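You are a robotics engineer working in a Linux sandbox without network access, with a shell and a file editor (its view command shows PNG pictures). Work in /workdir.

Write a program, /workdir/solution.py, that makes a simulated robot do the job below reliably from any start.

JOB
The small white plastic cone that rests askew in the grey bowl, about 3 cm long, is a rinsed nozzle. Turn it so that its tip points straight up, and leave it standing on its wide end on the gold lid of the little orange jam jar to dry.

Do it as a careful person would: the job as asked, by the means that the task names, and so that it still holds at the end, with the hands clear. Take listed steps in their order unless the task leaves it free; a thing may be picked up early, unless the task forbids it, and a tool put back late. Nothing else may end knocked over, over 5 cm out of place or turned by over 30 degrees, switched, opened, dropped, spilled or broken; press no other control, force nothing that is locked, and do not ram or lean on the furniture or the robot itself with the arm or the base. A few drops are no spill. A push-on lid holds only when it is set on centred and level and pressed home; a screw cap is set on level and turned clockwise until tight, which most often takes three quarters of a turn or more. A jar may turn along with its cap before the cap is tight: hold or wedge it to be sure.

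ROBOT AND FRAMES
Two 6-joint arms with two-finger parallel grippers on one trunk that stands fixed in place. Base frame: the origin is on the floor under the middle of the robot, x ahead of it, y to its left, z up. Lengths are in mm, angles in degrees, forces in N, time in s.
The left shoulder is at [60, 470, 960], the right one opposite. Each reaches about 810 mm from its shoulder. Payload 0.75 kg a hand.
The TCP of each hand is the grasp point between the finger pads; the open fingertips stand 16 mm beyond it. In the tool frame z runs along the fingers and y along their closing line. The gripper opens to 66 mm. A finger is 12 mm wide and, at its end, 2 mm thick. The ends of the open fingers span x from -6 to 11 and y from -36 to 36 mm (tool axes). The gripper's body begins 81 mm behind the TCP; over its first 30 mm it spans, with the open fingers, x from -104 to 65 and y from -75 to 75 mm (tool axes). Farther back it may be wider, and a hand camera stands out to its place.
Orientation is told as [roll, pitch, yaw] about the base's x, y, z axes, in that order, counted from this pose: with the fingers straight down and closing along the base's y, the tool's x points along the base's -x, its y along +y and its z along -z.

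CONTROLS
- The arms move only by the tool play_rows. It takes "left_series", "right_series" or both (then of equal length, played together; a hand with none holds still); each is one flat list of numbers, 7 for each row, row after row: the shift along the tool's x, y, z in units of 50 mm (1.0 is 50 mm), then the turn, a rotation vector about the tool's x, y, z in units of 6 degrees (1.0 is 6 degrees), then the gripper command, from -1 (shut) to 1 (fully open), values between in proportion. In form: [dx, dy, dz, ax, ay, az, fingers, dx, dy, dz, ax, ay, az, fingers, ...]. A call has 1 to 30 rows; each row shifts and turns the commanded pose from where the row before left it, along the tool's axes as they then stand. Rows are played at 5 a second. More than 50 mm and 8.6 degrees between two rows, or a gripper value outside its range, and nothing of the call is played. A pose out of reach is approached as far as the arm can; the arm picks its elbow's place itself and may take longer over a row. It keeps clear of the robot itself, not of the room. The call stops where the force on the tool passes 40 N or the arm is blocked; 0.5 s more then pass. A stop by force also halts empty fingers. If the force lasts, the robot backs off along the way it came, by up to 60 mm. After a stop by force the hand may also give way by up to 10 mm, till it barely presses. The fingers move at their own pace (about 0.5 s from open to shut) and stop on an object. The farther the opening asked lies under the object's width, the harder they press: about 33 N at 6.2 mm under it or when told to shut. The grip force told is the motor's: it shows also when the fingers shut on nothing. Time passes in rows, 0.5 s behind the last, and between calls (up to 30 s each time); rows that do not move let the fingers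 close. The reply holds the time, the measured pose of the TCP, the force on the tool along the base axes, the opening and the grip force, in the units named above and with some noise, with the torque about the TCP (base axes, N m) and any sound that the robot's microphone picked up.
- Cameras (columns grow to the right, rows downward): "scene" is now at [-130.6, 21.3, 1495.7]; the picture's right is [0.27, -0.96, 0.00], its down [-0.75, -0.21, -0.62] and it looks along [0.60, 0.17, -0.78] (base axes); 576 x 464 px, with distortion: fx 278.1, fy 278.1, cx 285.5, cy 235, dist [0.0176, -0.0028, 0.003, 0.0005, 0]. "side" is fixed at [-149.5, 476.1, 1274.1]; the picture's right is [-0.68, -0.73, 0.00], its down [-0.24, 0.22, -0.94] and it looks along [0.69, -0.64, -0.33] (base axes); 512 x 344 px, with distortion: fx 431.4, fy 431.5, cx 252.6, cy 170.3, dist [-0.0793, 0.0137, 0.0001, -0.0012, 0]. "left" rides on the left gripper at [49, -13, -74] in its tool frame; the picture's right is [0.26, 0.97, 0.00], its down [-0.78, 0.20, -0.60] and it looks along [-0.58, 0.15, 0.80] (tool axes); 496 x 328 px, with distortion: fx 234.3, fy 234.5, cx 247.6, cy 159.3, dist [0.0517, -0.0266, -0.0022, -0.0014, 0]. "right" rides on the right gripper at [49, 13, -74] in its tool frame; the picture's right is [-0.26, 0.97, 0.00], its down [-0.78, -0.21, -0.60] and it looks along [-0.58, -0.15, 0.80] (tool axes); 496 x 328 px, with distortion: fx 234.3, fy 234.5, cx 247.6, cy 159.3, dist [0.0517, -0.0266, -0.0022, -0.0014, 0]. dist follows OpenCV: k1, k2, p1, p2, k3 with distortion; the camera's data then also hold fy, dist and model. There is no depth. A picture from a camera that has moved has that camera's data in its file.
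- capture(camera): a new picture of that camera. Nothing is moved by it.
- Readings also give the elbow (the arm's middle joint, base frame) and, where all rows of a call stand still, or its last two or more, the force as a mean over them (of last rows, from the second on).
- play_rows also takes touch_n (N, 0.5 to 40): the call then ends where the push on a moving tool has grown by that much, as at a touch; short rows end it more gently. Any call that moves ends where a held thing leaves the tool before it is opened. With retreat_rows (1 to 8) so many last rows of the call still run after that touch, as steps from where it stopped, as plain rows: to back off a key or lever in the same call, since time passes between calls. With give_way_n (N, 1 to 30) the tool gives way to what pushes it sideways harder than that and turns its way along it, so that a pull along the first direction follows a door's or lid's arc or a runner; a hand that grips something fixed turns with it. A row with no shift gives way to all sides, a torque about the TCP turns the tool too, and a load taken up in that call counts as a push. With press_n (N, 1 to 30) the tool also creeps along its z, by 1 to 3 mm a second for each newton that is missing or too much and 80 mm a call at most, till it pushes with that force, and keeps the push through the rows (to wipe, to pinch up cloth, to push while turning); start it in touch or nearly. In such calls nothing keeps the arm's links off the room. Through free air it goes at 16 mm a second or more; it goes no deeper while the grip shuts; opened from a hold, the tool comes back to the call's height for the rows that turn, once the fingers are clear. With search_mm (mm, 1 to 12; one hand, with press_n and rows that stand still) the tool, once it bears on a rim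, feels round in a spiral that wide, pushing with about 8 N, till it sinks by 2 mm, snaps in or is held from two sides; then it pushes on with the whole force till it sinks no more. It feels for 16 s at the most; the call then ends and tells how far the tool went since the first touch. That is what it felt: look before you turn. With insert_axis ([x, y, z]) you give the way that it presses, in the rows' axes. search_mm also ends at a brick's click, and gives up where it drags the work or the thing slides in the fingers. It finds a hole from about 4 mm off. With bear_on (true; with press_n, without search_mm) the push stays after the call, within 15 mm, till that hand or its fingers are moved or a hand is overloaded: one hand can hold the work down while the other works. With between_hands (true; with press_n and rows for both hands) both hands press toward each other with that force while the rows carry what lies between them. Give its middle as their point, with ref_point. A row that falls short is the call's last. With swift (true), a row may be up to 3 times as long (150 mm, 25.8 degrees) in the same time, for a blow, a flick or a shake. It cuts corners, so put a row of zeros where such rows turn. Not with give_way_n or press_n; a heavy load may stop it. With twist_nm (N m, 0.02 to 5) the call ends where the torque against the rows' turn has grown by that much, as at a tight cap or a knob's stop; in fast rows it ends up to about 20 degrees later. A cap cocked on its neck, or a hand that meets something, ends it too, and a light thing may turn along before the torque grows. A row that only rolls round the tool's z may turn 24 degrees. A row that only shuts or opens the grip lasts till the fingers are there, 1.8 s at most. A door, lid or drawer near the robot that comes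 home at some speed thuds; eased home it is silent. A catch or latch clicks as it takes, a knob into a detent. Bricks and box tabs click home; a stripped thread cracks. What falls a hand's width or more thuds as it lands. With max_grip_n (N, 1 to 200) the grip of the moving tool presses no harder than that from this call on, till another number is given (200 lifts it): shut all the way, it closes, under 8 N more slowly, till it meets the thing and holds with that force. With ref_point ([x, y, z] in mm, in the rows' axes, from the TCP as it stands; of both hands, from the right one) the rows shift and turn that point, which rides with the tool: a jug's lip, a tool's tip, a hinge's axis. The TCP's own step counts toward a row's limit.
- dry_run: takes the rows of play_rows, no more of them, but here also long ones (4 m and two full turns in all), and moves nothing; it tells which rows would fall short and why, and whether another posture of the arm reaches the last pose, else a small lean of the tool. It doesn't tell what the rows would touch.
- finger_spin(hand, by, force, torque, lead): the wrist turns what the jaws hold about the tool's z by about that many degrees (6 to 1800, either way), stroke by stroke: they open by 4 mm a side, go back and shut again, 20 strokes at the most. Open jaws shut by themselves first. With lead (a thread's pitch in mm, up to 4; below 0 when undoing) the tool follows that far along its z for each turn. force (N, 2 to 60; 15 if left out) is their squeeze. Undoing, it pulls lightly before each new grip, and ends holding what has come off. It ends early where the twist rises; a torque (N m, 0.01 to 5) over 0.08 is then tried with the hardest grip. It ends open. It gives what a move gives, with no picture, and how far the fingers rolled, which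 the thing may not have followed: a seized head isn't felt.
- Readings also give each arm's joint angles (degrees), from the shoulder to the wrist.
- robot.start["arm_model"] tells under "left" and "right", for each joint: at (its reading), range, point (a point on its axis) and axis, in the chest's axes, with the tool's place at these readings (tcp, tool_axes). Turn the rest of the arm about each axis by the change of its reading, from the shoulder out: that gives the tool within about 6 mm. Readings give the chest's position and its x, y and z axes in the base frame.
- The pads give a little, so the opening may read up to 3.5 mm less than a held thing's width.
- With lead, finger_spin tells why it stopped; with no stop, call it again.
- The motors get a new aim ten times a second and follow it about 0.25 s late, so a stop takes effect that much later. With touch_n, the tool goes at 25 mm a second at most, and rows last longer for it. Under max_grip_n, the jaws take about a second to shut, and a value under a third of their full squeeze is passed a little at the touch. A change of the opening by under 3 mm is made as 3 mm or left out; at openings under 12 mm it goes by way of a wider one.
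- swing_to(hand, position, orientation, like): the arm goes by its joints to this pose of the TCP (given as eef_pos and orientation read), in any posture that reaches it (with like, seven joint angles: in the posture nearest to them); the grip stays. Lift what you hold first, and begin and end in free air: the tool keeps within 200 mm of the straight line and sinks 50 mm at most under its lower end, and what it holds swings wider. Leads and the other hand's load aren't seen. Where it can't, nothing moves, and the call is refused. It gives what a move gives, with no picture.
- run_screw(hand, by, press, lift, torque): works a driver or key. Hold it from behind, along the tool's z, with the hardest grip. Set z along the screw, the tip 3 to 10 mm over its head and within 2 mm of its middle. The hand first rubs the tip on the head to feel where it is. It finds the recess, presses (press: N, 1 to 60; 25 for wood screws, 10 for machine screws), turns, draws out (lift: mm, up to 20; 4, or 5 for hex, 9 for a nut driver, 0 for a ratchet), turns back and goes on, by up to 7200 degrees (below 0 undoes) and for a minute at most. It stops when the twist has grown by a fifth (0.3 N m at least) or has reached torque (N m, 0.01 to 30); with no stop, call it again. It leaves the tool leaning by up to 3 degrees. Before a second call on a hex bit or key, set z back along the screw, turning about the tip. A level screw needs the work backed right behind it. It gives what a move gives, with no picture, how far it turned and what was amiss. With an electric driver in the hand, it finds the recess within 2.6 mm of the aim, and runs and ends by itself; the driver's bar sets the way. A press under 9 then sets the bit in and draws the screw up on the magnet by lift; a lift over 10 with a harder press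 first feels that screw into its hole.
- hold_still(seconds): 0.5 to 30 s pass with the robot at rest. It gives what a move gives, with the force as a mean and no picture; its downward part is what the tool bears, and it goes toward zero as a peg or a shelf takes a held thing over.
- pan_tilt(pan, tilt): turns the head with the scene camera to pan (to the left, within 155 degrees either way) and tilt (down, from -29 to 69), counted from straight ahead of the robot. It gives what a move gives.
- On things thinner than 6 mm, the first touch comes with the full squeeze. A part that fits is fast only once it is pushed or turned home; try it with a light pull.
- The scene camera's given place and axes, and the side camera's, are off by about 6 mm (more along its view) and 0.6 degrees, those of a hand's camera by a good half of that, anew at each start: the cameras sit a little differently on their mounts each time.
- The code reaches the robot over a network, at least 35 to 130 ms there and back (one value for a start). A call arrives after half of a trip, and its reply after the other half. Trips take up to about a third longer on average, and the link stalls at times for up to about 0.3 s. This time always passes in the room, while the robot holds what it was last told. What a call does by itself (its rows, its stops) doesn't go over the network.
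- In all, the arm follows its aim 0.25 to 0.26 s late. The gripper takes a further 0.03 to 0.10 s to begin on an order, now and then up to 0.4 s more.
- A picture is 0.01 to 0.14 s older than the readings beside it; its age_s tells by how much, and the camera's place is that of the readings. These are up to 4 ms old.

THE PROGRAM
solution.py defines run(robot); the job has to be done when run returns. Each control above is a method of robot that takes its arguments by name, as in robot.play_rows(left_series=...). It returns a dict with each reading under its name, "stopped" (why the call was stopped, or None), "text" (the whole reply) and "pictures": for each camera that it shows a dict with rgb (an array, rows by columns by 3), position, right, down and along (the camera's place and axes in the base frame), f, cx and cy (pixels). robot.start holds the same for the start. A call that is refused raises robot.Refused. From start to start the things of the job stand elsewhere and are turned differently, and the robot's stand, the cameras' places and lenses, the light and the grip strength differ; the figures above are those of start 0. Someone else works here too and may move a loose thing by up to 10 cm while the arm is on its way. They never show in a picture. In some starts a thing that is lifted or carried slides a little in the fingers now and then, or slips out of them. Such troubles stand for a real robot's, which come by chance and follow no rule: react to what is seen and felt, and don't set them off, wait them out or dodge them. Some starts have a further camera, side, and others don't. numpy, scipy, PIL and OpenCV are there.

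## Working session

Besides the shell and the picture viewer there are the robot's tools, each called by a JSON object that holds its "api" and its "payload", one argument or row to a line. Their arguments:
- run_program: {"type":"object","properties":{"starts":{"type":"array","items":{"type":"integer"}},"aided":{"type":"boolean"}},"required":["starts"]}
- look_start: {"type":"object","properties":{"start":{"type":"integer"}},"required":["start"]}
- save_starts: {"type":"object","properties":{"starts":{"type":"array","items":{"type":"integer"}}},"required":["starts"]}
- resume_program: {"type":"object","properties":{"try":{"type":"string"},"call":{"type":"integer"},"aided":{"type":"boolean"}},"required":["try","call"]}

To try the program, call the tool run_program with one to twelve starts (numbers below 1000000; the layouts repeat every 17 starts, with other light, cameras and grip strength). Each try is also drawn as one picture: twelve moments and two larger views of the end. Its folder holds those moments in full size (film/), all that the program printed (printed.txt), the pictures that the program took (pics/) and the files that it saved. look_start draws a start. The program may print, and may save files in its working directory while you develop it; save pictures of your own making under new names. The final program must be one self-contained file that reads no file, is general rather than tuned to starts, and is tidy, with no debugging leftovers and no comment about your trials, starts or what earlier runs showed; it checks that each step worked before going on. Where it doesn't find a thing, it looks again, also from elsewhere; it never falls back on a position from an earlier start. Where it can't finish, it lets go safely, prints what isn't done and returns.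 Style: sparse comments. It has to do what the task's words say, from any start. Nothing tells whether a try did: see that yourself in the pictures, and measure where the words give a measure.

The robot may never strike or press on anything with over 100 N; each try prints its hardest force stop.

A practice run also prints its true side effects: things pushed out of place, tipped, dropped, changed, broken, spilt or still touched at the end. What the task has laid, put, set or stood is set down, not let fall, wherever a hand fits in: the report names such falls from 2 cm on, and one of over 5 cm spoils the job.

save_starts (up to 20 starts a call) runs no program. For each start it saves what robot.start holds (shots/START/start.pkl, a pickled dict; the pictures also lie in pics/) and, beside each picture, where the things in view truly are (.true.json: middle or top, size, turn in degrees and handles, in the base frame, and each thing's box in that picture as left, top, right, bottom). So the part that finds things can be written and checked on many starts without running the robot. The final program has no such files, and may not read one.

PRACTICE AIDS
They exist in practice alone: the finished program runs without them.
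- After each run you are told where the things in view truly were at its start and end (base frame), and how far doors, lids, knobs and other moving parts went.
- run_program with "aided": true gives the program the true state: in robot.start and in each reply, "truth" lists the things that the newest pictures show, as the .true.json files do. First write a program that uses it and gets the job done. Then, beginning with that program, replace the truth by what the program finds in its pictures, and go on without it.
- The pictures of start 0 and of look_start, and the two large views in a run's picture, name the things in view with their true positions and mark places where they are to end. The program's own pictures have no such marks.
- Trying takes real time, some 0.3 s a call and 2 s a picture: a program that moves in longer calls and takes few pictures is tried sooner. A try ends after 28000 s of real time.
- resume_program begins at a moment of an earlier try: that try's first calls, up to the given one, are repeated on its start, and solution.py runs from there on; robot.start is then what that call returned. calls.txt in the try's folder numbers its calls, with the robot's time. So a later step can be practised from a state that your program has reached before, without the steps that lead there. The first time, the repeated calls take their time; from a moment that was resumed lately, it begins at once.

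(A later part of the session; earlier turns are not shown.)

```bash
cd /workdir && cat src/c_arm.py src/d_plan.py
```

```text
def hand_points(sign):
    """Points all over the opened hand, and the room that each should have."""
    parts = [grid(*(np.linspace(a, b, int((b - a) / 12) + 2) for a, b in box)) * [1, sign, 1] for box in BODY]
    for z in np.linspace(FINGER[0, 0], FINGER[-1, 0], 21):
        low, high, thick = (np.interp(-z, -FINGER[:, 0], column) for column in FINGER.T[1:])
        ys = [side * (OPENING / 2 + y) for side in (-1, 1) for y in (0, thick)]
        parts.append(grid(np.linspace(low, high, 3), ys, [z]))
    points = np.vstack(parts)
    return points, 0.07 * (FINGER[0, 0] - points[:, 2])


class Arm:
    """One arm: its kinematics, and moves that make up for the play that friction leaves in the joints."""

    JOINTS = [0, 1, 3, 4, 5, 6]

    def __init__(self, robot, side):
        self.robot, self.side = robot, side
        self.sign = 1 if side == "left" else -1
        model = robot.start["arm_model"][side]
        chest = Pose(robot.start["chest position"], np.array(robot.start["chest axes"]).T)
        self.zero = np.radians(model["at"])[self.JOINTS]
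        self.limits = np.radians(model["range"])[self.JOINTS]
        self.points = chest(np.array(model["point"])[self.JOINTS])
        self.axes = unit(np.array(model["axis"])[self.JOINTS] @ chest.R.T)
        self.home = chest @ Pose(model["tcp"], Rotation.from_matrix(np.array(model["tool_axes"]).T).as_matrix())
        self.shoulder, elbow, wrist = self.points[[1, 2, 4]]
        self.stretch = length(elbow - self.shoulder) + length(wrist - elbow)
        self.wrist = self.home.inverse()(wrist)
        # Reading minus command of each joint after it has moved down (row 0) or up (row 1).
        self.lag = np.radians([[0.15, 1.4, 0.4, 0.1, 0.4, 0.15], [-0.15, -0.6, -0.5, -0.1, -0.1, -0.15]])
        self.q = self.zero
        self.read(robot.start)
        self.aim, self.aim_q = self.pose, self.q
        self.opening = self.width
        self.mount = self.pose.inverse() @ View(robot.start["pictures"][side]).camera
        self.body = hand_points(self.sign)
        self.shifts = []
        self.reserve = 10

    def forward(self, q):
        link, points, axes = Pose(), [], []
        for point, axis, by in zip(self.points, self.axes, q - self.zero):
            points.append(link(point))
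            axes.append(link.R @ axis)
            R = turn(axis * by)
            link = link @ Pose(point - R @ point, R)
        tool = link @ self.home
        return tool, np.vstack([np.cross(axes, tool.p - points).T, 200 * np.array(axes).T])

    def solve(self, goal, q):
        for _ in range(40):
            tool, jacobian = self.forward(q)
            error = np.r_[goal.p - tool.p, 200 * turn_of(goal.R @ tool.R.T)]
            if length(error) < 0.02:
                return q
            step = np.linalg.solve(jacobian.T @ jacobian + 20 * np.eye(6), jacobian.T @ error)
            q = q + step * min(1, 0.5 / np.abs(step).max())
        return None

    def spare_reach(self, goal):
        return self.stretch - 12 - length(goal(self.wrist) - self.shoulder)

    def posture(self, goal):
        """Joint angles for a pose, elbow up and wrist unflipped, or None."""
        if self.spare_reach(goal) < 0:
            return None
        out, was = goal(self.wrist) - self.shoulder, self.points[4] - self.shoulder
        waist = self.zero[0] + (np.arctan2(out[1], out[0]) - np.arctan2(was[1], was[0])) * self.axes[0, 2]
        q = np.r_[waist, np.radians([15, 85, 0, 60, 0])]
        tool, jacobian = self.forward(q)
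        x = align(goal.R[:, 2], tool.R[:, 2]) @ goal.R[:, 0]
        q[5] = np.arctan2(np.cross(tool.R[:, 0], x) @ jacobian[3:, 5] / 200, tool.R[:, 0] @ x)
        q = self.solve(goal, q)
        if q is None:
            return None
        q = (q + np.pi) % (2 * np.pi) - np.pi
        inside = np.all(q > self.limits[:, 0] + 0.1) and np.all(q < self.limits[:, 1] - 0.1)
        return q if inside and np.radians(12) < q[4] < np.radians(112) and abs(q[3]) < np.radians(100) else None

    def read(self, reply):
        R = Rotation.from_euler("xyz", reply[self.side + "_orientation"], degrees=True).as_matrix()
        self.pose = Pose(reply[self.side + "_eef_pos"], R @ TOOL_DOWN)
        self.width = reply[self.side + "_gripper_width"]
        told = np.radians(reply[self.side + "_joint angles"])[self.JOINTS]
        self.q = self.solve(self.pose, told)
        if self.q is None:
            self.q = told

    def play(self, poses, **options):
        rows = []
        for pose in poses:
            step = self.aim.inverse() @ pose
            rows.append([*step.p / 50, *np.degrees(turn_of(step.R)) / 6, np.clip(self.opening / 33 - 1, -1, 1)])
            self.aim = pose
        for first in range(0, len(rows), 30):
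            series = [float(x) for row in rows[first:first + 30] for x in row]
            reply = self.robot.play_rows(**{self.side + "_series": series}, **options)
            self.read(reply)
            if reply["stopped"]:
                self.aim, self.aim_q = self.pose, self.q
                # Near full stretch the joints' friction reads as a large force.
                if self.spare_reach(self.pose) < 40 and length(reply[self.side + "_contact_force"]) > 20:
                    self.reserve += 15
                raise Trouble(f"the {self.side} arm was stopped: {reply['stopped']}")

    def move(self, goal, speed=30, learn=True):
        """Goes to a pose by the joints, at about speed mm a row."""
        q = self.posture(goal)
        if q is None:
            raise Trouble(f"the {self.side} arm does not reach that far")
        start, travel = self.q, q - self.q
        moving, way = np.abs(travel) > np.radians(0.04), (travel > 0).astype(int)
        lag = np.where(moving, self.lag[way, range(6)], start - self.aim_q)
        tools = [self.forward(start + travel * t)[0] for t in np.linspace(0, 1, 9)]
        rate = max(max(length(b.p - a.p) / speed, length(turn_of(a.R.T @ b.R)) / np.radians(speed / 5))
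                   for a, b in zip(tools, tools[1:]))
        steps = np.linspace(1, 0, int(11 * rate) + 3) ** 1.4
        poses = [self.forward(q - travel * t - lag)[0] for t in steps]
        level = poses[-1].p[2] + steps * (poses[0].p[2] - poses[-1].p[2])
        self.play([pose.shifted(max(z - pose.p[2], 0) * UP) for pose, z in zip(poses, level)])
        self.aim_q = q - lag
        if np.abs(self.q - q).max() > np.radians(5):
            self.aim, self.aim_q = self.pose, self.q
        elif learn:
            self.lag += np.where(way == [[0], [1]], 0.7, 0.45) * moving * (self.q - q)

    def lowest(self, pose):
        return pose(self.body[0])[:, 2].min()

    def raised(self, pose, height):
        """The pose, lifted till the whole hand is above a height and drawn in as far as the arm's reach asks."""
        pose = pose.shifted(max(height - self.lowest(pose), 0) * UP)
        inward = unit((self.shoulder - pose(self.wrist)) * [1, 1, 0])
        return pose.shifted(1.3 * max(self.reserve - self.spare_reach(pose), 0) * inward)

    def travel(self, goal, height, speed=30):
        """Crosses over to a pose at a height, if it is not close by."""
        if length((goal.p - self.pose.p)[:2]) > 30 or length(turn_of(goal.R @ self.pose.R.T)) > 0.4:
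            if self.lowest(self.pose) < height - 8:
                self.move(self.raised(self.pose, height), 15)
            if self.lowest(goal) < height - 8:
                self.move(self.raised(goal, height), speed)
        self.move(goal, speed)

    def settle(self, goal, within, speed=10):
        for _ in range(4):
            self.move(goal, speed)
            if length(self.pose.p - goal.p) < within:
                break

    def lower(self, goal, doubt):
        """Comes down on a surface that lies within doubt of the goal's height, and then stops pressing on it."""
        self.travel(goal.shifted((doubt + 3) * UP), CARRY_HEIGHT, 6)
        for height in np.arange(doubt, -doubt - 3, -2.5):
            was = self.pose.p[2] - goal.p[2]
            self.move(goal.shifted(height * UP), 4, learn=False)
            now = self.pose.p[2] - goal.p[2]
            note("lower", height, self.pose.p - goal.p, dbg(self))
            if now < 1.5 - doubt or (now > height + 4 and now > was - 1):
                break
        self.aim_q = self.q - self.lag.mean(0)
        self.play([self.forward(self.aim_q)[0]])

    def fingers(self, opening, **options):
        self.opening = opening
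        self.play([self.aim] * (6 if options else 2), **options)

    def look(self):
        view = View(self.robot.capture(camera=self.side)["pictures"][self.side])
        view.tool = view.camera @ self.mount.inverse()
        if len(self.shifts) < 5 and self.width > OPENING - 3:
            self.shifts += [shift for shift in [camera_shift(view, self.width)] if shift is not None]
        if self.shifts:
            view.camera = view.camera.shifted(view.tool.R @ np.median(self.shifts, 0))
        for side in (-1, 1):
            view = view.without(view.tool(finger_corners(self.width, side)), 2)
        return view

    def aiming(self, R, target, distance, slant):
        """The pose, turned as R, at which the camera sees the target slanting toward the fingers."""
        return Pose(target - R @ (self.mount.p + distance * unit([-slant, slant * self.sign / 3, 1])), R)

    def looking_at(self, target, distance, roll=0):
        """A pose from which the camera sees the target between and ahead of the fingers, or None."""
        out = target - self.shoulder
        for lean in range(0, 61, 5):
            R = swivel(np.degrees(np.arctan2(out[1], out[0])), lean) @ swivel(roll) @ TOOL_DOWN
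            pose = self.aiming(R, target, distance, 0.47)
            if self.spare_reach(pose) > self.reserve + 20 and self.posture(pose) is not None:
                return pose
        return None


def bowl_gaps():
    """Distance from the bowl's wall, as a picture over height and radius with two pixels to the millimetre."""
    wall = np.round(2 * (np.vstack([BOWL_INSIDE, BOWL_OUTSIDE]) + [100, 0])).astype(np.int32)
    solid = cv2.fillPoly(np.zeros((400, 400), np.uint8), [wall], 1)
    return (cv2.distanceTransform(1 - solid, cv2.DIST_L2, 0) - cv2.distanceTransform(solid, cv2.DIST_L2, 0)) / 2


BOWL_GAPS = bowl_gaps()


class Surroundings:
    """Counter, bowl and jar. The slacks allow for a thing that was not seen from where the hand is."""

    def __init__(self, counter, rim, lid, rim_slack, lid_slack):
        self.counter, self.rim, self.lid = counter.inverse(), rim.inverse(), lid.inverse()
        self.rim_slack, self.lid_slack = rim_slack, lid_slack

    def gap(self, points):
        b, j = self.rim(points), self.lid(points)
        bowl = sample(BOWL_GAPS, (2 * np.c_[b[:, 2] + 100, np.hypot(b[:, 0], b[:, 1])]).clip(0, 398))
        jar = np.maximum(j[:, 2], np.hypot(j[:, 0], j[:, 1]) - JAR[:, 1].max())
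        return np.min([self.counter(points)[:, 2], bowl - self.rim_slack, jar - self.lid_slack], 0)


def grip(lean):
    """The nozzle's pose in the hand when the fingers lean from its axis by this angle."""
    R = (swivel(0, lean) @ TOOL_DOWN).T
    return Pose(PAD - GRIP_HEIGHT * R[:, 2], R)


def backed(tool, by):
    """The pose from which the hand comes in, half along its fingers and half from above."""
    above = unit(UP - tool.R[:, 1] * tool.R[2, 1])
    return tool.shifted(by * unit(above - tool.R[:, 2]))


def rate_pose(arm, tool, things):
    """How well the hand can work at this pose; -inf where it can't."""
    points, room = arm.body
    if arm.spare_reach(tool) < arm.reserve:
        return -np.inf
    gap = min((things.gap(backed(tool, by)(points)) - room).min() for by in (0, 15, 35))
    q = arm.posture(tool) if gap > -2 else None
    if q is None or arm.posture(arm.raised(backed(tool, FAR), 0)) is None:
        return -np.inf
    ahead = tool(points) - tool.p
    overhang = ahead[ahead[:, 2] < 110, 0].max()
    roll, pitch, spin = np.degrees(q[3:])
    strain = (roll / 60) ** 2 + (spin / 100) ** 2 + max(0, 30 - pitch, pitch - 100) / 5
    return 2 * min(gap, 2) + min(arm.spare_reach(tool), 40) / 8 - strain - max(0, overhang - 35) / 10


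def set_on(spot, held, heading, lean):
    """The hand's pose that brings the held nozzle down on a spot, with its wide end over it."""
    R = swivel(heading, lean) @ TOOL_DOWN
    lowest = (held(body_points(NOZZLE)) @ R.T)[:, 2].min()
    return spot @ Pose(-np.r_[(R @ held.p)[:2], lowest], R)


def plan_place(arm, held, spot, things, near=None):
    """The rating and the (heading, lean) of the best way to stand the nozzle on a spot. A small tilt rights itself."""
    best = -np.inf, None
    for off in (0, 5, -5, 10, -10, 15, -15, 20, -20, -24):
        lean = lean_of(held) + off
        if best[0] > 9 - abs(off) / 2 or angle(swivel(0, lean) @ TOOL_DOWN @ held.R[:, 2], UP) > MOST_TILT:
            continue
        for heading in range(-180, 180, 12):
            tool = set_on(spot, held, heading, lean)
            change = 0 if near is None else np.degrees(length(turn_of(tool.R @ near.T)))
            rating = rate_pose(arm, tool, things) - abs(off) / 2 - change / 40
            if rating > best[0]:
                best = rating, (heading, lean)
    return best


def sight(arm, tool, target, things):
    """How far the camera's line of sight to a target stays from the things."""
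    eye = tool(arm.mount.p)
    return things.gap(target + np.arange(24, 100, 3)[:, None] * unit(eye - target)).min()


def plan_pick(arm, nozzle, things, outlook):
    """The rating, the lean and the hand's pose of the best grip; outlook(lean) rates what can follow it."""
    if nozzle.R[2, 2] > 0.6:
        leans, frames = range(8, 49, 5), [nozzle @ Pose(R=swivel(a)) for a in range(0, 360, 10)]
    else:
        across = unit(np.cross(UP, nozzle.R[:, 2]))
        level = Pose(nozzle.p, np.c_[np.cross(across, nozzle.R[:, 2]), across, nozzle.R[:, 2]])
        leans, frames = range(60, 131, 5), [level @ Pose(R=swivel(a)) for a in (-20, -10, 0, 10, 20)]
    best = -np.inf, None, None
    for lean in leans:
        for frame in frames:
            tool = frame @ grip(lean).inverse()
            rating = rate_pose(arm, tool, things)
            if rating > -np.inf:
                hidden = max(6 - sight(arm, backed(tool, NEAR), nozzle(GRIP_HEIGHT * UP), things), 0)
                rating += outlook(lean) - hidden / 4 - 40 * abs(tool.R[2, 1])
                best = max(best, (rating, lean, tool), key=lambda plan: plan[0])
    return best
```

```bash
cd /workdir && cat src/e_job.py
```

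```text
class Job:
    def __init__(self, robot):
        self.robot = robot
        self.arms = [Arm(robot, "left"), Arm(robot, "right")]
        self.rim = self.lid = self.first_view = self.back = None
        self.held = None
        self.left_at = self.lost_at = None
        self.wrong_places = []
        self.head_turns = 0

    def park(self, arm):
        goal = Pose([330, 450 * arm.sign, 1120], TOOL_DOWN)
        if length(arm.pose.p - goal.p) > 30:
            arm.travel(goal, SAFE_HEIGHT)

    def use(self, arm):
        if arm is not self.arm:
            self.park(self.arm)
        self.arm = arm

    def best_arm(self, place, extra=0):
        """The arm that best reaches both a place and the jar, and the distance that it needs."""
        needs = [arm.reserve + max(length((place - arm.shoulder)[:2]) + extra,
                                   min(length((self.lid.p - arm.shoulder)[:2]), 700)) for arm in self.arms]
        return self.arms[np.argmin(needs)], min(needs)

    def on_counter(self):
        return Surroundings(Pose(COUNTER * UP), self.rim, self.lid, 0, 0)

    def around_jar(self):
        return Surroundings(self.lid @ Pose(-JAR_HEIGHT * UP), self.rim, self.lid, 12, 0)

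    def overview(self):
        return View(self.robot.capture(camera="scene")["pictures"]["scene"])

    def turn_head(self):
        pan, tilt = [(0, 50), (22, 45), (-22, 45), (0, 60), (0, 35)][self.head_turns % 5]
        self.head_turns += 1
        self.robot.pan_tilt(pan=pan, tilt=tilt)

    def best_place(self, view, rate, height, least):
        places = grid(np.arange(220, 700, 4), span(600, 4), [COUNTER + height])
        ratings = rate(view, places)
        for wrong in self.wrong_places:
            ratings -= 0.06 * (np.linalg.norm(places - wrong, axis=1) < 40)
        note("scene", peaks(places, ratings, 0, 1), [round(float(rate(view, p[None])[0]), 2) for p in peaks(places, ratings, 0, 2, 60)])
        return Pose(places[ratings.argmax()]) if ratings.max() > least else None

    def find_things(self):
        """Clears the head's view, finds the bowl and the jar in it, and gives it."""
        for arm in sorted(self.arms, key=lambda arm: arm is not self.arm):
            self.park(arm)
        for least in (0.2, 0.19, 0.18, 0.17, 0.15, 0.12):
            view = self.overview()
            rim = self.best_place(view, rate_bowls, RIM_HEIGHT, least + 0.08)
            lid = self.best_place(view, rate_lids, JAR_HEIGHT, least)
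            if rim and lid:
                self.rim, self.lid = rim, lid
                if not self.first_view:
                    self.first_view, self.back = view, rim.p[0] + CLEAR_DEPTH
                return view
            self.turn_head()
        raise Trouble("the bowl or the jar does not show")

    def look_at(self, target, distance, rolls=(0, -35, 35, -70, 70)):
        """Looks at a target with the open hand, rolled so that bowl and jar hide the least of it."""
        arm, things = self.arm, self.on_counter()
        poses = [pose for pose in (arm.looking_at(target, distance, roll) for roll in rolls) if pose]
        if not poses:
            raise Trouble(f"the {arm.side} hand cannot look there")
        if arm.width < 60:
            arm.fingers(66)
        arm.travel(max(poses, key=lambda pose: min(sight(arm, pose, target, things), 15)), SAFE_HEIGHT)
        return arm.look()

    def see_rim(self, view, search):
        rim = find_rim(view, self.rim, search)
        note("rim", rim and rim.p - self.rim.p, rim and np.degrees(turn_of(rim.R))[:2])
        self.rim = rim or self.rim
        return rim is not None

    def see_lid(self, view, search):
        lid = find_lid(view, self.lid, search)
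        self.lid = lid or self.lid
        return lid is not None

    def inside_bowl(self, view):
        view.free = view.free * view.region(self.rim(circle(40) * RIM_RADIUS), -4)
        return view

    def outside_bowl(self, view):
        self.see_rim(view, 22)
        return view.without(self.rim(body_points(BOWL_OUTSIDE)), 2)

    def search_bowl(self):
        self.use(self.best_arm(self.rim.p, 40)[0])
        views = []
        for roll in (-38, 38, 0):
            view = self.look_at(self.rim.p - 28 * UP, 190, [roll])
            if not self.see_rim(view, 30 if views else 44):
                self.wrong_places.append(self.rim.p)
                raise Trouble("the bowl is not where it was seen")
            views.append(self.inside_bowl(view).within(self.rim))
        spots = grid(span(44, 2), span(44, 2))
        nozzle, score = search_nozzle(views, bowl_floor, spots[np.linalg.norm(spots, axis=1) < 44])
        each = [outline_score([view], NOZZLE, nozzle.p[None], nozzle.R[None, :, 2])[0] for view in views]
        note("in bowl", nozzle.p, np.degrees(nozzle.R[:, 2]), score, np.array(each))
        if score > 0.5 and min(each) > 0.35:
            return self.rim @ nozzle
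        if max(each) > 0.6:
            raise Trouble("the nozzle does not lie still")
        return None

    def inspect(self, spot):
        """The pose of the nozzle at a spot of the counter or the lid, from a close look, or None."""
        view = self.outside_bowl(self.look_at(spot + 10 * UP, 165))
        nozzle = find_loose(view, spot, 21)
        if nozzle:
            self.see_lid(view.without(nozzle(body_points(NOZZLE))), 21)
        return nozzle

    def search_level(self, place, search):
        self.use(self.best_arm(place)[0])
        view = self.outside_bowl(self.look_at(place + 10 * UP, 210))
        for spot in white_spots(view, place, search):
            note("white", spot)
            nozzle = self.inspect(spot) if spot[0] < self.back else None
            if nozzle:
                return nozzle
        return None

    def strays(self, view):
        """Places on the counter where something small and white has turned up."""
        places = grid(np.arange(160, self.back, 3), span(600, 3), [COUNTER + 10])
        places = places[np.linalg.norm((places - self.rim.p)[:, :2], axis=1) < 450]
        earlier = np.max([rate_whites(self.first_view, places + by) for by in [0, *circle(6) * 7]], 0)
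        ratings = rate_whites(view, places) - 1.5 * earlier.clip(0)
        note("strays", peaks(places, ratings, 0.12, 3), ratings.max())
        return [place - 10 * UP for place in peaks(places, ratings, 0.12, 3)]

    def find_nozzle(self, view):
        """Gives the nozzle's pose as the working arm sees it, and the height of its support (None: the bowl)."""
        places = [] if self.left_at is None else [self.left_at]
        places += self.strays(view) if view is not self.first_view else []
        middle = np.r_[(self.rim.p if self.lost_at is None else self.lost_at)[:2], COUNTER]
        places += [None, middle, np.r_[self.lid.p[:2], COUNTER + JAR_HEIGHT], *(middle + circle(6) * 130)]
        for place in places:
            if place is None:
                nozzle, support = self.search_bowl(), None
            else:
                place = np.minimum(place, [self.back - 20, np.inf, np.inf])
                if all(length((place - arm.shoulder)[:2]) > 680 for arm in self.arms):
                    continue
                support = place[2] - COUNTER
                nozzle = self.search_level(place, 24 if support else 90)
            if nozzle:
                return nozzle, support
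        raise Trouble("the nozzle does not show")

    def outlook(self, arm):
        """Rates a lean of the grip by how well the nozzle can then be stood on the lid."""
        return lru_cache(None)(lambda lean: max(plan_place(arm, grip(lean), self.lid, self.around_jar())[0], -25))

    def choose_grip(self, nozzle, support):
        """Picks the arm, and gives the lean and the hand's pose of its grip."""
        if support is None:
            things = Surroundings(self.rim @ Pose(-RIM_HEIGHT * UP), self.rim, self.lid, 0, 12)
        else:
            counter = Pose((nozzle(body_points(NOZZLE))[:, 2].min() - support) * UP)
            things = Surroundings(counter, self.rim, self.lid, 2, -3 if support else 4)
        arm, plan = self.arm, plan_pick(self.arm, nozzle, things, self.outlook(self.arm))
        if plan[0] < -8:
            other = self.arms[arm is self.arms[0]]
            second = plan_pick(other, nozzle, things, self.outlook(other))
            if second[0] > plan[0]:
                arm, plan = other, second
        note("grip", arm.side, plan[:2], plan[2] and np.degrees([np.arctan2(plan[2].R[1, 2], plan[2].R[0, 2]), plan[2].R[2, 1], np.arccos(-plan[2].R[2, 2])]))
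        if plan[2] is None:
            raise Trouble("the fingers find no way to the nozzle")
        self.use(arm)
        return plan[1:]

    def follow(self, nozzle, in_bowl, near):
        """The nozzle's pose in a new picture, taken on the way to it."""
        view = self.arm.look()
        if in_bowl:
            in_rim = self.rim.inverse() @ nozzle
            if not near and not self.see_rim(view, 22):
                raise Trouble("the bowl has moved")
            nozzle = self.rim @ in_rim
            seen, score = refine_along(self.inside_bowl(view), NOZZLE, nozzle, 1.5, 0.4, 1)
        else:
            if not near:
                floor = np.r_[nozzle(12 * UP)[:2], nozzle(body_points(NOZZLE))[:, 2].min()]
                found = find_loose(self.outside_bowl(view), floor, 21)
                nozzle = found if found and angle(found.R[:, 2], nozzle.R[:, 2]) < 15 else nozzle
            seen, score = refine_along(view, NOZZLE, nozzle, 1.5, 1.5, 1)
        note("near" if near else "far", seen.p - nozzle.p, score)
        if score < 0.4 or length(seen.p - nozzle.p) > 5:
            raise Trouble("the nozzle has moved")
        return seen

    def take(self, nozzle, support):
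        lean, tool = self.choose_grip(nozzle, support)
        arm, near = self.arm, False
        arm.fingers(OPENING)
        for _ in range(6):
            if near:
                arm.travel(backed(tool, NEAR), CARRY_HEIGHT, 12)
            else:
                arm.travel(arm.raised(backed(tool, FAR), 0), CARRY_HEIGHT, 20)
            seen = self.follow(nozzle, support is None, near)
            moved, nozzle = seen.p - nozzle.p, seen
            tool = tool.shifted(moved)
            if near:
                break
            near = length(moved) < 2.5
        else:
            raise Trouble("the nozzle does not lie still")
        arm.move(backed(tool, 8), 8)
        arm.settle(tool, 1.5, 5)
        note("at grasp", tool.R.T @ (arm.pose.p - tool.p), dbg(arm))
        arm.fingers(0, max_grip_n=GRIP_FORCE)
        note("width", arm.width, dbg(arm))
        self.held = grip(lean)
        self.check_hold()
        self.left_at = None
        arm.move(arm.raised(backed(tool, 25), CARRY_HEIGHT), 15)

    def holding(self):
        if self.held and not 5 < self.arm.width < 24:
            self.held, self.lost_at = None, self.arm.pose.p
        return self.held is not None

    def check_hold(self):
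        if not self.holding():
            raise Trouble("the nozzle is not between the fingers")

    def look_holding(self):
        """Takes a picture, updates how the nozzle sits in the hand, and masks it."""
        self.check_hold()
        view = self.arm.look()
        held, score = search_grip(view, self.held)
        note("held", held.p, lean_of(held), np.degrees(held.R[1, 2]), score, self.arm.width)
        if score > 0.45:
            self.held = held
        return view.without((view.tool @ self.held)(body_points(NOZZLE)))

    def find_lid_again(self, R):
        """Looks for the jar from farther off, and then with the head."""
        arm, last = self.arm, self.lid.p
        for slant in (0.27, 0.55):
            arm.travel(arm.raised(arm.aiming(R, last, 260, slant), SAFE_HEIGHT), CARRY_HEIGHT, 20)
            if self.see_lid(self.look_holding(), 130):
                return
        self.wrong_places.append(last)
        self.find_things()

    def hover(self):
        """Brings the nozzle to the lid in stages, as long as each look bears out the one before.

        Gives the pose that sets it down, or None where this grip does not allow one.
        """
        arm, stage, turned = self.arm, 0, None
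        for _ in range(16):
            if stage < 2:
                rating, stance = plan_place(arm, self.held, self.lid, self.around_jar(), turned)
                note("stance", rating, stance)
                if stance is None:
                    return None
            tool = set_on(self.lid, self.held, *stance)
            if stage == 3:
                return tool
            turned, upright = tool.R, self.lid.R @ swivel(stance[0], min(stance[1], 35)) @ TOOL_DOWN
            if stage < 2:
                arm.travel(arm.raised(arm.aiming(upright, self.lid.p, (185, 150)[stage], 0.3), 0), CARRY_HEIGHT, 20)
            else:
                arm.travel(backed(tool, 16), CARRY_HEIGHT, 12)
            lid, held = self.lid, self.held
            view = self.look_holding()
            if not self.see_lid(view, 120):
                self.find_lid_again(upright)
            moved = self.lid.p - lid.p
            if length(moved) > 30:
                stage = 0
            elif angle(self.held.R[:, 2], held.R[:, 2]) > 6:
                stage = 1
            elif length(moved) < (30, 6, 8)[stage]:
                if stage == 2:
                    # From this close the hand hides too much of the lid to judge its distance.
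                    ray = unit(self.lid.p - view.camera.p)
                    self.lid = Pose(self.lid.p - 0.75 * ray * (ray @ moved), lid.R)
                stage += 1
        raise Trouble("the jar does not stand still")

    def release(self, place):
        for _ in range(3):
            self.arm.fingers(OPENING)
            if self.arm.width > OPENING - 4:
                break
        note("open", self.arm.width, dbg(self.arm))
        self.held, self.left_at, self.lost_at = None, place, place
        pose = self.arm.pose
        self.arm.move(self.arm.raised(backed(pose, 15), 0), 8)
        self.arm.move(self.arm.raised(backed(pose, FAR), 0), 15)

    def stand_on_lid(self):
        """Stands the held nozzle on the lid. False if it has to be gripped anew first."""
        self.look_holding()
        for _ in range(3):
            tool = self.hover()
            if tool is None:
                break
            self.arm.lower(tool, 2.5)
            seen = self.see_lid(self.look_holding(), 21)
            base = self.lid.inverse()((self.arm.pose @ self.held).p)
            note("base over lid", base, dbg(self.arm))
            if seen and length(base[:2]) < 7 and base[2] < 9:
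                self.release(np.r_[self.lid.p[:2], COUNTER + JAR_HEIGHT])
                return True
            self.arm.move(self.arm.raised(backed(self.arm.pose, 30), 0), 12)
        return False

    def is_done(self, nozzle):
        """Whether the nozzle stands upright, with all of its wide end on the lid."""
        on_lid = self.lid.inverse() @ nozzle
        note("done?", on_lid.p, angle(on_lid.R[:, 2], UP))
        return length(on_lid.p[:2]) < 9.5 and abs(on_lid.p[2]) < 10 and angle(on_lid.R[:, 2], UP) < 12

    def free_spots(self):
        """Bare places on the counter, the handiest for a new grip first."""
        view, (front, back) = self.first_view, sorted([self.rim.p[0], self.lid.p[0]])
        spots = grid(np.arange(front - 10, back + 20, 15), span(500, 15), [COUNTER])
        bare = np.ones(len(spots), bool)
        for image, within in ((view.yellow + view.red, 0.25), (view.grey, 0.5)):
            wood = np.nanmedian(view.at(image, self.lid.p * [1, 1, 0] + circle(24) * 70 + COUNTER * UP))
            patches = view.at(image, spots[:, None] + np.vstack([circle(16) * 45, circle(8) * 20]))
            bare &= np.sum(np.nan_to_num(np.abs(patches - wood), nan=9) > within, 1) < 3
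        for thing, room in ((self.rim, 130), (self.lid, 85)):
            bare &= np.linalg.norm((spots - thing.p)[:, :2], axis=1) > room
        return sorted((spot for spot in spots[bare] if length((spot - self.arm.shoulder)[:2]) < 650),
                      key=lambda spot: self.best_arm(spot, 20)[1] + 0.3 * length(spot - self.arm.pose.p))

    def plan_aside(self, spot):
        """A pose that stands the nozzle on a spot of the counter, or else lays it there as suits the next grip."""
        things = Surroundings(spot, self.rim, self.lid, 12, 12)
        _, stance = plan_place(self.arm, self.held, spot, things)
        if stance:
            return set_on(spot, self.held, *stance)
        taker = self.best_arm(spot.p)[0]
        outlook = self.outlook(taker)
        tools = [set_on(spot, self.held, heading, lean_of(self.held) - LYING + off)
                 for heading in range(-180, 180, 20) for off in (0, 20)]
        ratings = [rate_pose(self.arm, tool, things) for tool in tools]
        ratings = [rating / 2 + plan_pick(taker, tool @ self.held, things, outlook)[0] if rating > -np.inf else rating
                   for tool, rating in zip(tools, ratings)]
        return tools[np.argmax(ratings)] if max(ratings) > -np.inf else None

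    def put_aside(self):
        """Sets the nozzle down on the counter, or else back in the bowl."""
        arm = self.arm
        arm.move(arm.raised(arm.pose, CARRY_HEIGHT), 15)
        self.look_holding()
        for spot in self.free_spots()[:24:4]:
            tool = self.plan_aside(Pose(spot))
            note("aside", spot, None if tool is None else np.degrees((tool @ self.held).R[:, 2]))
            if tool:
                break
        else:
            spot, floor = None, self.rim @ Pose(BOWL_INSIDE[0, 0] * UP)
            out = self.rim.p - arm.shoulder
            tool = set_on(floor, self.held, np.degrees(np.arctan2(out[1], out[0])), 15)
        arm.travel(backed(tool, 25), CARRY_HEIGHT, 20)
        self.check_hold()
        arm.lower(tool, 8)
        self.release(spot)

    def attempt(self):
        """One go at the job from wherever the nozzle is. True once it is seen standing on the lid."""
        view = self.find_things()
        if not self.holding():
            nozzle, support = self.find_nozzle(view)
            if support and self.is_done(nozzle):
                return True
            self.take(nozzle, support)
        if not self.stand_on_lid():
            self.put_aside()
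            return False
        nozzle = self.inspect(self.lid.p)
        return nozzle is not None and self.is_done(nozzle)

    def withdraw(self):
        if self.holding():
            self.put_aside()
        self.park(self.arm)
        return True

    def keep_trying(self, step, times):
        for _ in range(times):
            try:
                if step():
                    return True
            except (Trouble, self.robot.Refused) as trouble:
                print(f"Setback: {trouble}.")
                note("TROUBLE", trouble)
                self.holding()
        return False


def run(robot):
    job = Job(robot)
    done = job.keep_trying(job.attempt, 9)
    clear = job.keep_trying(job.withdraw, 3)
    print("The nozzle stands on the lid." if done else "Not done: the nozzle does not stand on the lid.")
    if not clear:
        print("Not done: the hand could not be taken away.")
```

```bash
cd /workdir && cat src/z_dev.py ed.py dev.py show.sh t20.py
```

```text
import pickle, traceback
np.set_printoptions(precision=2, suppress=True, linewidth=200)
_R = [None]


def _fmt(x):
    return "%.2f" % x if isinstance(x, (float, np.floating)) else x


def note(*a):
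    _R[0].notes.append(" ".join(str(_fmt(x)) for x in ("[%d]" % len(_R[0].log),) + a))


def dbg(arm):
    if "truth" not in _R[0].start:
        return ""
    T = {t["name"]: t for t in _R[0].robot.capture(camera=arm.side)["truth"]}
    return [([int(x) for x in T[n]["centre"]], T[n].get("tilt")) for n in ("sealant nozzle", "apricot jam jar", "bowl") if n in T]


class Logged:
    def __init__(self, robot):
        self.robot, self.start, self.Refused, self.log, self.notes = robot, robot.start, robot.Refused, [], []

    def __getattr__(self, name):
        def call(**kw):
            r = getattr(self.robot, name)(**kw)
            self.log.append((name, kw, r))
            if r.get("stopped"):
                note("STOPPED", r["text"][:400])
            return r
        return call


INJECT = ("drop",)
_stand = Job.stand_on_lid


def _faulty_stand(self):
    rnd = np.random.default_rng(int(self.robot.start["pictures"]["scene"]["rgb"].sum()))
    if not getattr(self, "injected", False):
        self.injected = True
        arm = self.arm
        if "jar" in INJECT:
            a = rnd.uniform(0, 6.28)
            self.lid = self.lid.shifted(rnd.uniform(50, 100) * np.array([0.8 * np.cos(a), np.sin(a), 0]))
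            note("INJECT jar", self.lid.p)
        if "drop" in INJECT:
            t = rnd.uniform(0.1, 1.1)
            p = self.rim.p * (1 - t) + self.lid.p * t + rnd.uniform(-15, 25, 3)
            out = p - arm.shoulder
            R = swivel(np.degrees(np.arctan2(out[1], out[0])) + rnd.uniform(-20, 20), rnd.uniform(10, 60)) @ TOOL_DOWN
            pose = arm.raised(Pose([p[0], p[1], 0], R), rnd.uniform(930, 970))
            arm.travel(pose, CARRY_HEIGHT)
            arm.fingers(30)
            arm.fingers(0)
            arm.fingers(0)
            note("INJECT drop", arm.pose.p, dbg(arm))
    return _stand(self)


Job.stand_on_lid = _faulty_stand
_run = run


def run(robot):
    _R[0] = r = Logged(robot)
    try:
        _run(r)
    except Exception:
        traceback.print_exc()
    pickle.dump((r.start, r.log), open("log.pkl", "wb"))
    open("notes.txt", "w").write("\n".join(r.notes) + "\n")
def sub(path, old, new):
    s=open(path).read()
    assert s.count(old)==1, (path, old, s.count(old))
    open(path,'w').write(s.replace(old,new))
V='src/b_vis.py'; A='src/c_arm.py'; P='src/d_plan.py'; J='src/e_job.py'; Z='src/z_dev.py'; G='src/a_geo.py'
import glob,pickle,json,sys,time
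for f in sorted(glob.glob('/workdir/src/[a-y]_*.py')): exec(compile(open(f).read(),f,'exec'))
note=lambda *a:None
np.set_printoptions(precision=1,suppress=True,linewidth=200)
def rpose(r,h): return Pose(r[h+'_eef_pos'],Rotation.from_euler('xyz',r[h+'_orientation'],degrees=True).as_matrix()@TOOL_DOWN)
def truth(r): return {t['name']:t for t in r.get('truth',[])}
def mkview(pic,tool,w,shift=None):
    v=View(pic); v.tool=tool
    if shift is not None:
        v.camera=v.camera.shifted(tool.R@shift)
        for s in (-1,1): v.free=v.free*(1-v.region(tool(finger_corners(w,s)),2))
    return v
def draw(v,items,centre=None,half=25,size=260,stretch=True):
    if centre is None: k=size/v.rgb.shape[1]; o=np.zeros(2); im=cv2.resize(v.rgb,None,fx=k,fy=k,interpolation=cv2.INTER_CUBIC); stretch=False
    else:
        u=v.project(centre).round(); w=int(half*v.focal[0]/length(centre-v.camera.p)); k=size/(2*w+1); o=u-w
        im=cv2.resize(cv2.getRectSubPix(v.rgb,(2*w+1,2*w+1),tuple(map(float,u))),(size,size),interpolation=cv2.INTER_CUBIC)
    if stretch: lo,hi=np.percentile(im,[1,99.8]); im=(im-lo)/(hi-lo+1e-6)*255
    im=np.ascontiguousarray(im.clip(0,255).astype(np.uint8))
    for P,col in items:
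        for q in (v.project(P)-o+.5)*k: cv2.circle(im,(int(q[0]),int(q[1])),1,col,-1)
    return im
def shape_pts(v,prof,pose):
    p,t,w=outline(prof,v.camera.p,pose.p[None],pose.R[:,2][None]); return p[w>0]
def save(tiles,cols,name='pics/m.png'):
    h=max(t.shape[0] for t in tiles);w=max(t.shape[1] for t in tiles)
    W=np.zeros((h*((len(tiles)+cols-1)//cols),w*cols,3),np.uint8)
    for j,t in enumerate(tiles): W[j//cols*h:j//cols*h+t.shape[0],j%cols*w:j%cols*w+t.shape[1]]=t
    cv2.imwrite(name,W[...,::-1])
def load(run):
    s,log=pickle.load(open(f'/workdir/runs/{run}/log.pkl','rb')); return s,log
def hview(s,log,k,shift=np.zeros(3),mask=True):
    """view of the capture that is call number k (1-based as in notes)"""
    name,kw,r=log[k-1]; side=kw['camera']
    w=[x[2][side+'_gripper_width'] for x in log[:k] if side+'_gripper_width' in x[2]][-1]
    v=View(r['pictures'][side]); mount=rpose(s,side).inverse()@View(s['pictures'][side]).camera
    tool=v.camera@mount.inverse()
    v=mkview(r['pictures'][side],tool,w,shift); v.w=w
    return v
def caps(log): return [k+1 for k,(n,kw,r) in enumerate(log) if n=='capture' and kw['camera'] in('left','right')]
#!/bin/bash
# show.sh RUN [grep -v pattern]
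for d in runs/$1*; do echo "== $d"; sed -n '/INJECT/,$p' $d/notes.txt | grep -v "${2:-lower\|scene\|rim\|see lid\|^left\|^right}" | sed 's/np.float64//g; s/, (\[[^(]*, (\[.*//' | cut -c1-150; done
exec(open('dev.py').read())
tiles=[]
for a in sys.argv[1:]:
    if '_' in a: s,log=load(a); continue
    k=int(a); name,kw,r=log[k-1]
    if name!='capture': print('no capture',k); continue
    p=r['pictures'][kw['camera']]['rgb']
    t=cv2.resize(np.asarray(p),(420,278),interpolation=cv2.INTER_AREA).copy()
    cv2.putText(t,str(k),(5,20),0,0.7,(255,0,255),2)
    tiles.append(t)
save(tiles,3)
```

```bash
cd /workdir && cp -r src src_v3 && ls runs | tail -30 && ./show.sh 010 | awk '{print}' | head -150
```

```text
006_start6
006_start9
007_start0
007_start13
007_start4
007_start9
008_start18
008_start19
008_start20
008_start22
008_start23
008_start24
008_start25
008_start27
008_start28
008_start29
008_start31
008_start32
009_start17
009_start20
009_start21
009_start26
009_start30
009_start33
010_start34
010_start35
010_start36
010_start38
010_start39
010_start42
== runs/010_start34
[29] INJECT drop [464.   42.5 981.6] [([582, -13, 857], 107)
[29] TROUBLE the nozzle is not between the fingers
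[31] strays [array([571.,  -9., 860.])] 0.75
[41] in bowl [ -5.53  18.63 -40.55] [-55.6  -12.06  -6.75] 0.22 [0.22 0.22 0.23]
[48] white [416. -93. 893.]
[50] loose [ 0. -3.  0.] 0.63 [12.21 -5.87 -5.79] [-26.37  50.81  -2.45] 0.62
[50] done? [-11.79 -26.87  -5.79] 92.45
[50] grip right ((-10.092924359012837), 75) [-14.56 -19.58  26.39]
[54] loose [-3. -6.  0.] 0.69 [  8.92 -11.25   2.25] [-27.25  49.97   6.53] 0.62
[54] far [ 0.01  0.01 -0.02] 0.62
[56] loose [-3. -6.  0.] 0.68 [-0.85 -3.5   6.63] [ 54.06  -1.67 -18.92] 0.58
[56] far [-0.06  0.08 -0.36] 0.58
[58] near [ 2.65 -0.2  -1.72] 0.59
[63] at grasp [ 1.46 -8.2  -7.98] [([582, -13, 857], 107)
[64] width 13.50 [([582, -13, 857], 107)
[65] TROUBLE the nozzle is not between the fingers
[69] strays [array([571.,  -9., 860.])] 0.76
[77] in bowl [-26.51   5.2  -37.15] [  3.53 -46.32 -33.54] 0.24 [0.24 0.25 0.24]
[83] white [440.2 -81.8 850. ]
[87] loose [-3. -3.  0.] 0.66 [16.34 -2.59 -5.49] [  5.56 -10.61  56.03] 0.65
[87] grip right (-inf, None) None
[87] TROUBLE the fingers find no way to the nozzle
[90] strays [array([571.,  -9., 860.])] 0.75
[99] in bowl [-23.26 -12.2  -43.97] [-18.22  51.94  15.92] 0.26 [0.24 0.26 0.27]
[104] white [440.2 -84.8 850. ]
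[108] loose [ 3. -6.  0.] 0.70 [7.84 2.29 0.42] [ -8.79 -10.48  55.64] 0.69
[108] grip right (-inf, None) None
[108] TROUBLE the fingers find no way to the nozzle
[111] strays [array([571.,  -9., 860.])] 0.75
[119] in bowl [-19.87 -15.72 -44.85] [ 44.47 -31.23 -18.18] 0.25 [0.25 0.25 0.24]
[124] white [446.2 -87.8 850. ]
[128] loose [ 6. -6.  0.] 0.81 [ 8.22 -4.91 11.41] [-31.99  38.4  -28.02] 0.65
[128] grip right (-inf, None) None
[128] TROUBLE the fingers find no way to the nozzle
[131] strays [array([574.,  -9., 860.])] 0.75
[139] in bowl [-18.19  16.76 -47.32] [ 4.36 -2.   57.09] 0.21 [0.15 0.29 0.2 ]
[144] white [446.2 -87.8 850. ]
[148] loose [ 6. -6.  0.] 0.80 [ 8.23 -4.64 11.15] [-31.97  39.41 -26.61] 0.65
[148] grip right (-inf, None) None
[148] TROUBLE the fingers find no way to the nozzle
[151] strays [array([571.,  -9., 860.])] 0.75
[159] in bowl [-21.01 -14.33 -44.41] [-24.83  51.25   6.3 ] 0.22 [0.19 0.25 0.23]
[163] white [446.2 -87.8 850. ]
[167] loose [ 6. -6.  0.] 0.80 [ 7.88 -4.12 10.34] [-31.55  38.85 -27.9 ] 0.65
[167] grip right (-inf, None) None
[167] TROUBLE the fingers find no way to the nozzle
[170] strays [array([574.,  -9., 860.])] 0.75
[179] in bowl [ -7.33  24.69 -49.34] [-47.07 -32.64  -1.56] 0.23 [0.22 0.28 0.2 ]
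[183] white [443.2 -87.8 850. ]
[187] loose [ 0. -3.  0.] 0.71 [7.09 0.94 0.44] [-28.32  44.58 -22.21] 0.63
[187] grip right (-inf, None) None
[187] TROUBLE the fingers find no way to the nozzle
[190] strays [array([571.,  -9., 860.])] 0.74
[198] in bowl [-17.26 -18.16 -46.78] [ 49.85 -24.44 -14.15] 0.25 [0.3  0.22 0.24]
[203] white [449.2 -87.8 850. ]
[207] loose [ 3. -6.  0.] 0.79 [ 5.11 -4.7  11.71] [-31.61  38.93 -27.71] 0.65
[207] grip right (-inf, None) None
[207] TROUBLE the fingers find no way to the nozzle
== runs/010_start35
[47] INJECT drop [419.5 202.2 971.5] [([400, 267, 864], 107)
[47] TROUBLE the nozzle is not between the fingers
[50] strays [] 0.03
[61] in bowl [-19.74  13.09 -40.74] [ 35.54  42.36 -15.01] 0.70 [0.7  0.71 0.69]
[61] grip left ((-12.844315961464574), 100) [161.09   9.66  10.55]
[66] far [ 0.06 -0.19  0.03] 0.76
[68] near [ 0.   -0.62 -0.14] 0.73
[70] at grasp [ 0.22 -0.2  -1.37] [([400, 267, 864], 107)
[71] width 17.10 [([400, 268, 864], 106)
[73] held [10.35  0.45 10.89] 100.27 -2.34 0.85 17.10
[73] stance -6.15 (24, (76.26711289496069))
[75] held [10.55  0.45 10.23] 99.10 -2.91 0.73 17.10
[75] stance -6.33 (24, (75.09762060826247))
[77] held [10.6   0.42 10.22] 99.74 -3.03 0.73 17.10
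[80] held [10.11  0.79 11.28] 99.55 -3.59 0.68 17.10
[87] held [ 9.57  0.65 11.15] 67.18 -1.38 0.59 17.10
[87] base over lid [ 2.14 -1.39  2.67] [([471, 75, 909], 19)
[88] open 28.10 [([464, 74, 907], 0)
[94] loose [3. 3. 0.] 0.76 [ 1.77  5.64 -5.2 ] [-0.74 -0.14 57.29] 0.80
[94] done? [ 3.25 -0.26 -0.63] 1.34
== runs/010_start36
[30] INJECT drop [391.3 124.6 971. ] [([488, 24, 857], 107)
[30] TROUBLE the nozzle is not between the fingers
[33] strays [array([478.,  24., 860.])] 0.73
[37] white [493.  15. 850.]
[41] loose [0. 0. 0.] 0.78 [ 4.6   0.27 13.82] [-32.59  36.58 -29.72] 0.84
[41] grip left ((-4.240367540437615), 95) [-26.58  -8.51  27.87]
[43] TROUBLE the left arm does not reach that far
[46] strays [array([478.,  24., 860.])] 0.76
[50] white [493.  15. 850.]
[54] loose [0. 0. 0.] 0.77 [ 4.85  0.23 13.43] [-32.95  36.54 -29.36] 0.84
[54] grip left ((-4.273572065393049), 95) [-25.95  -8.54  27.49]
[56] TROUBLE the left arm does not reach that far
[59] strays [array([478.,  24., 860.])] 0.75
[63] white [493.  15. 850.]
[67] loose [0. 0. 0.] 0.79 [ 4.56  0.52 14.95] [-32.88  35.89 -30.23] 0.84
[67] grip left ((-4.028000956967815), 95) [-26.2   -8.45  28.43]
[74] loose [ 0. -6.  0.] 0.77 [ 7.64 -7.06 10.29] [-42.15  38.7   -2.8 ] 0.87
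[74] far [-1.79  1.87 -0.2 ] 0.74
[76] loose [ 3. -9.  0.] 0.77 [ 9.54 -8.64 11.  ] [-41.68  39.15  -3.55] 0.88
[76] far [-0.    0.44 -0.15] 0.74
[78] near [ 0.78 -0.08  0.56] 0.74
[80] at grasp [-0.08 -0.95  0.73] [([488, 24, 857], 107)
[81] width 17.20 [([489, 25, 857], 107)
[81] TROUBLE the left arm does not reach that far
[81] TROUBLE the left arm does not reach that far
[81] TROUBLE the left arm does not reach that far
[81] TROUBLE the left arm does not reach that far
[81] TROUBLE the left arm does not reach that far
[81] TROUBLE the left arm does not reach that far
[81] TROUBLE the left arm does not reach that far
[81] TROUBLE the left arm does not reach that far
[81] TROUBLE the left arm does not reach that far
== runs/010_start38
[31] INJECT drop [331.8 -48.4 986.3] [([340, 24, 864], 107)
[31] TROUBLE the nozzle is not between the fingers
[33] strays [] 0.02
[45] in bowl [-15.1   -1.64 -41.92] [-22.26  50.19 -16.37] 0.60 [0.56 0.63 0.61]
[45] grip left ((-11.59501795359024), 95) [-101.32    9.38   17.45]
[52] far [ 0.69 -0.45 -0.23] 0.47
[54] far [-0.4   3.17  0.11] 0.63
[56] far [ 0.1  -0.23  0.01] 0.62
[58] near [-0.35 -1.82  0.09] 0.59
[63] at grasp [ 2.4   0.37 -3.73] [([343, 27, 865], 111)
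[64] width 17.40 [([341, 27, 865], 109)
[66] held [ 8.03  0.42 10.6 ] 92.25 -4.72 0.83 17.40
[66] stance -6.03 (-24, (72.24897658603547))
[70] held [ 8.17  0.34 10.24] 91.31 -4.79 0.75 17.40
[70] stance -5.44 (-24, (71.31391483088983))
[73] held [ 8.23  0.49 10.15] 91.30 -5.13 0.76 17.30
[77] held [ 8.1   0.58 10.61] 91.16 -5.43 0.67 17.30
[79] held [ 8.11  0.62 10.57] 91.50 -5.56 0.67 17.30
[86] held [0.49 0.16 9.48] 127.29 6.41 0.65 17.20
[86] base over lid [ 2.88 -2.61 10.83] [([267, -159, 909], 17)
[87] stance -inf None
[89] held [ 7.95  0.55 10.84] 88.25 -4.17 0.72 17.20
[89] aside [261.6 105.  850. ] [-52.86 -14.8  -16.42]
[103] open 27.60 [([237, 94, 857], 107)
[109] strays [array([244.,  99., 860.])] 0.73
[113] white [255.6  87.  850. ]
[115] loose [-3.  0.  0.] 0.72 [-0.8  2.8 12.6] [-47.05 -23.63 -22.6 ] 0.83
[115] grip right ((11.546381782773114), 70) [26.67  0.   43.24]
[121] loose [12.  3.  0.] 0.71 [14.29  9.06 17.16] [-48.32 -26.06 -16.41] 0.86
[121] far [-0.01 -0.01  0.  ] 0.86
[123] loose [9. 0. 0.] 0.73 [10.33  5.66 11.24] [-48.28 -25.66 -17.13] 0.86
[123] far [ 0.01  0.01 -0.04] 0.86
[125] near [-1.81  1.34 -0.32] 0.86
[127] at grasp [ 0.66 -0.49 -0.29] [([237, 94, 857], 107)
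[128] width 17.20 [([237, 93, 857], 107)
[130] held [ 7.44  0.04 16.17] 64.23 -1.93 0.68 17.20
```

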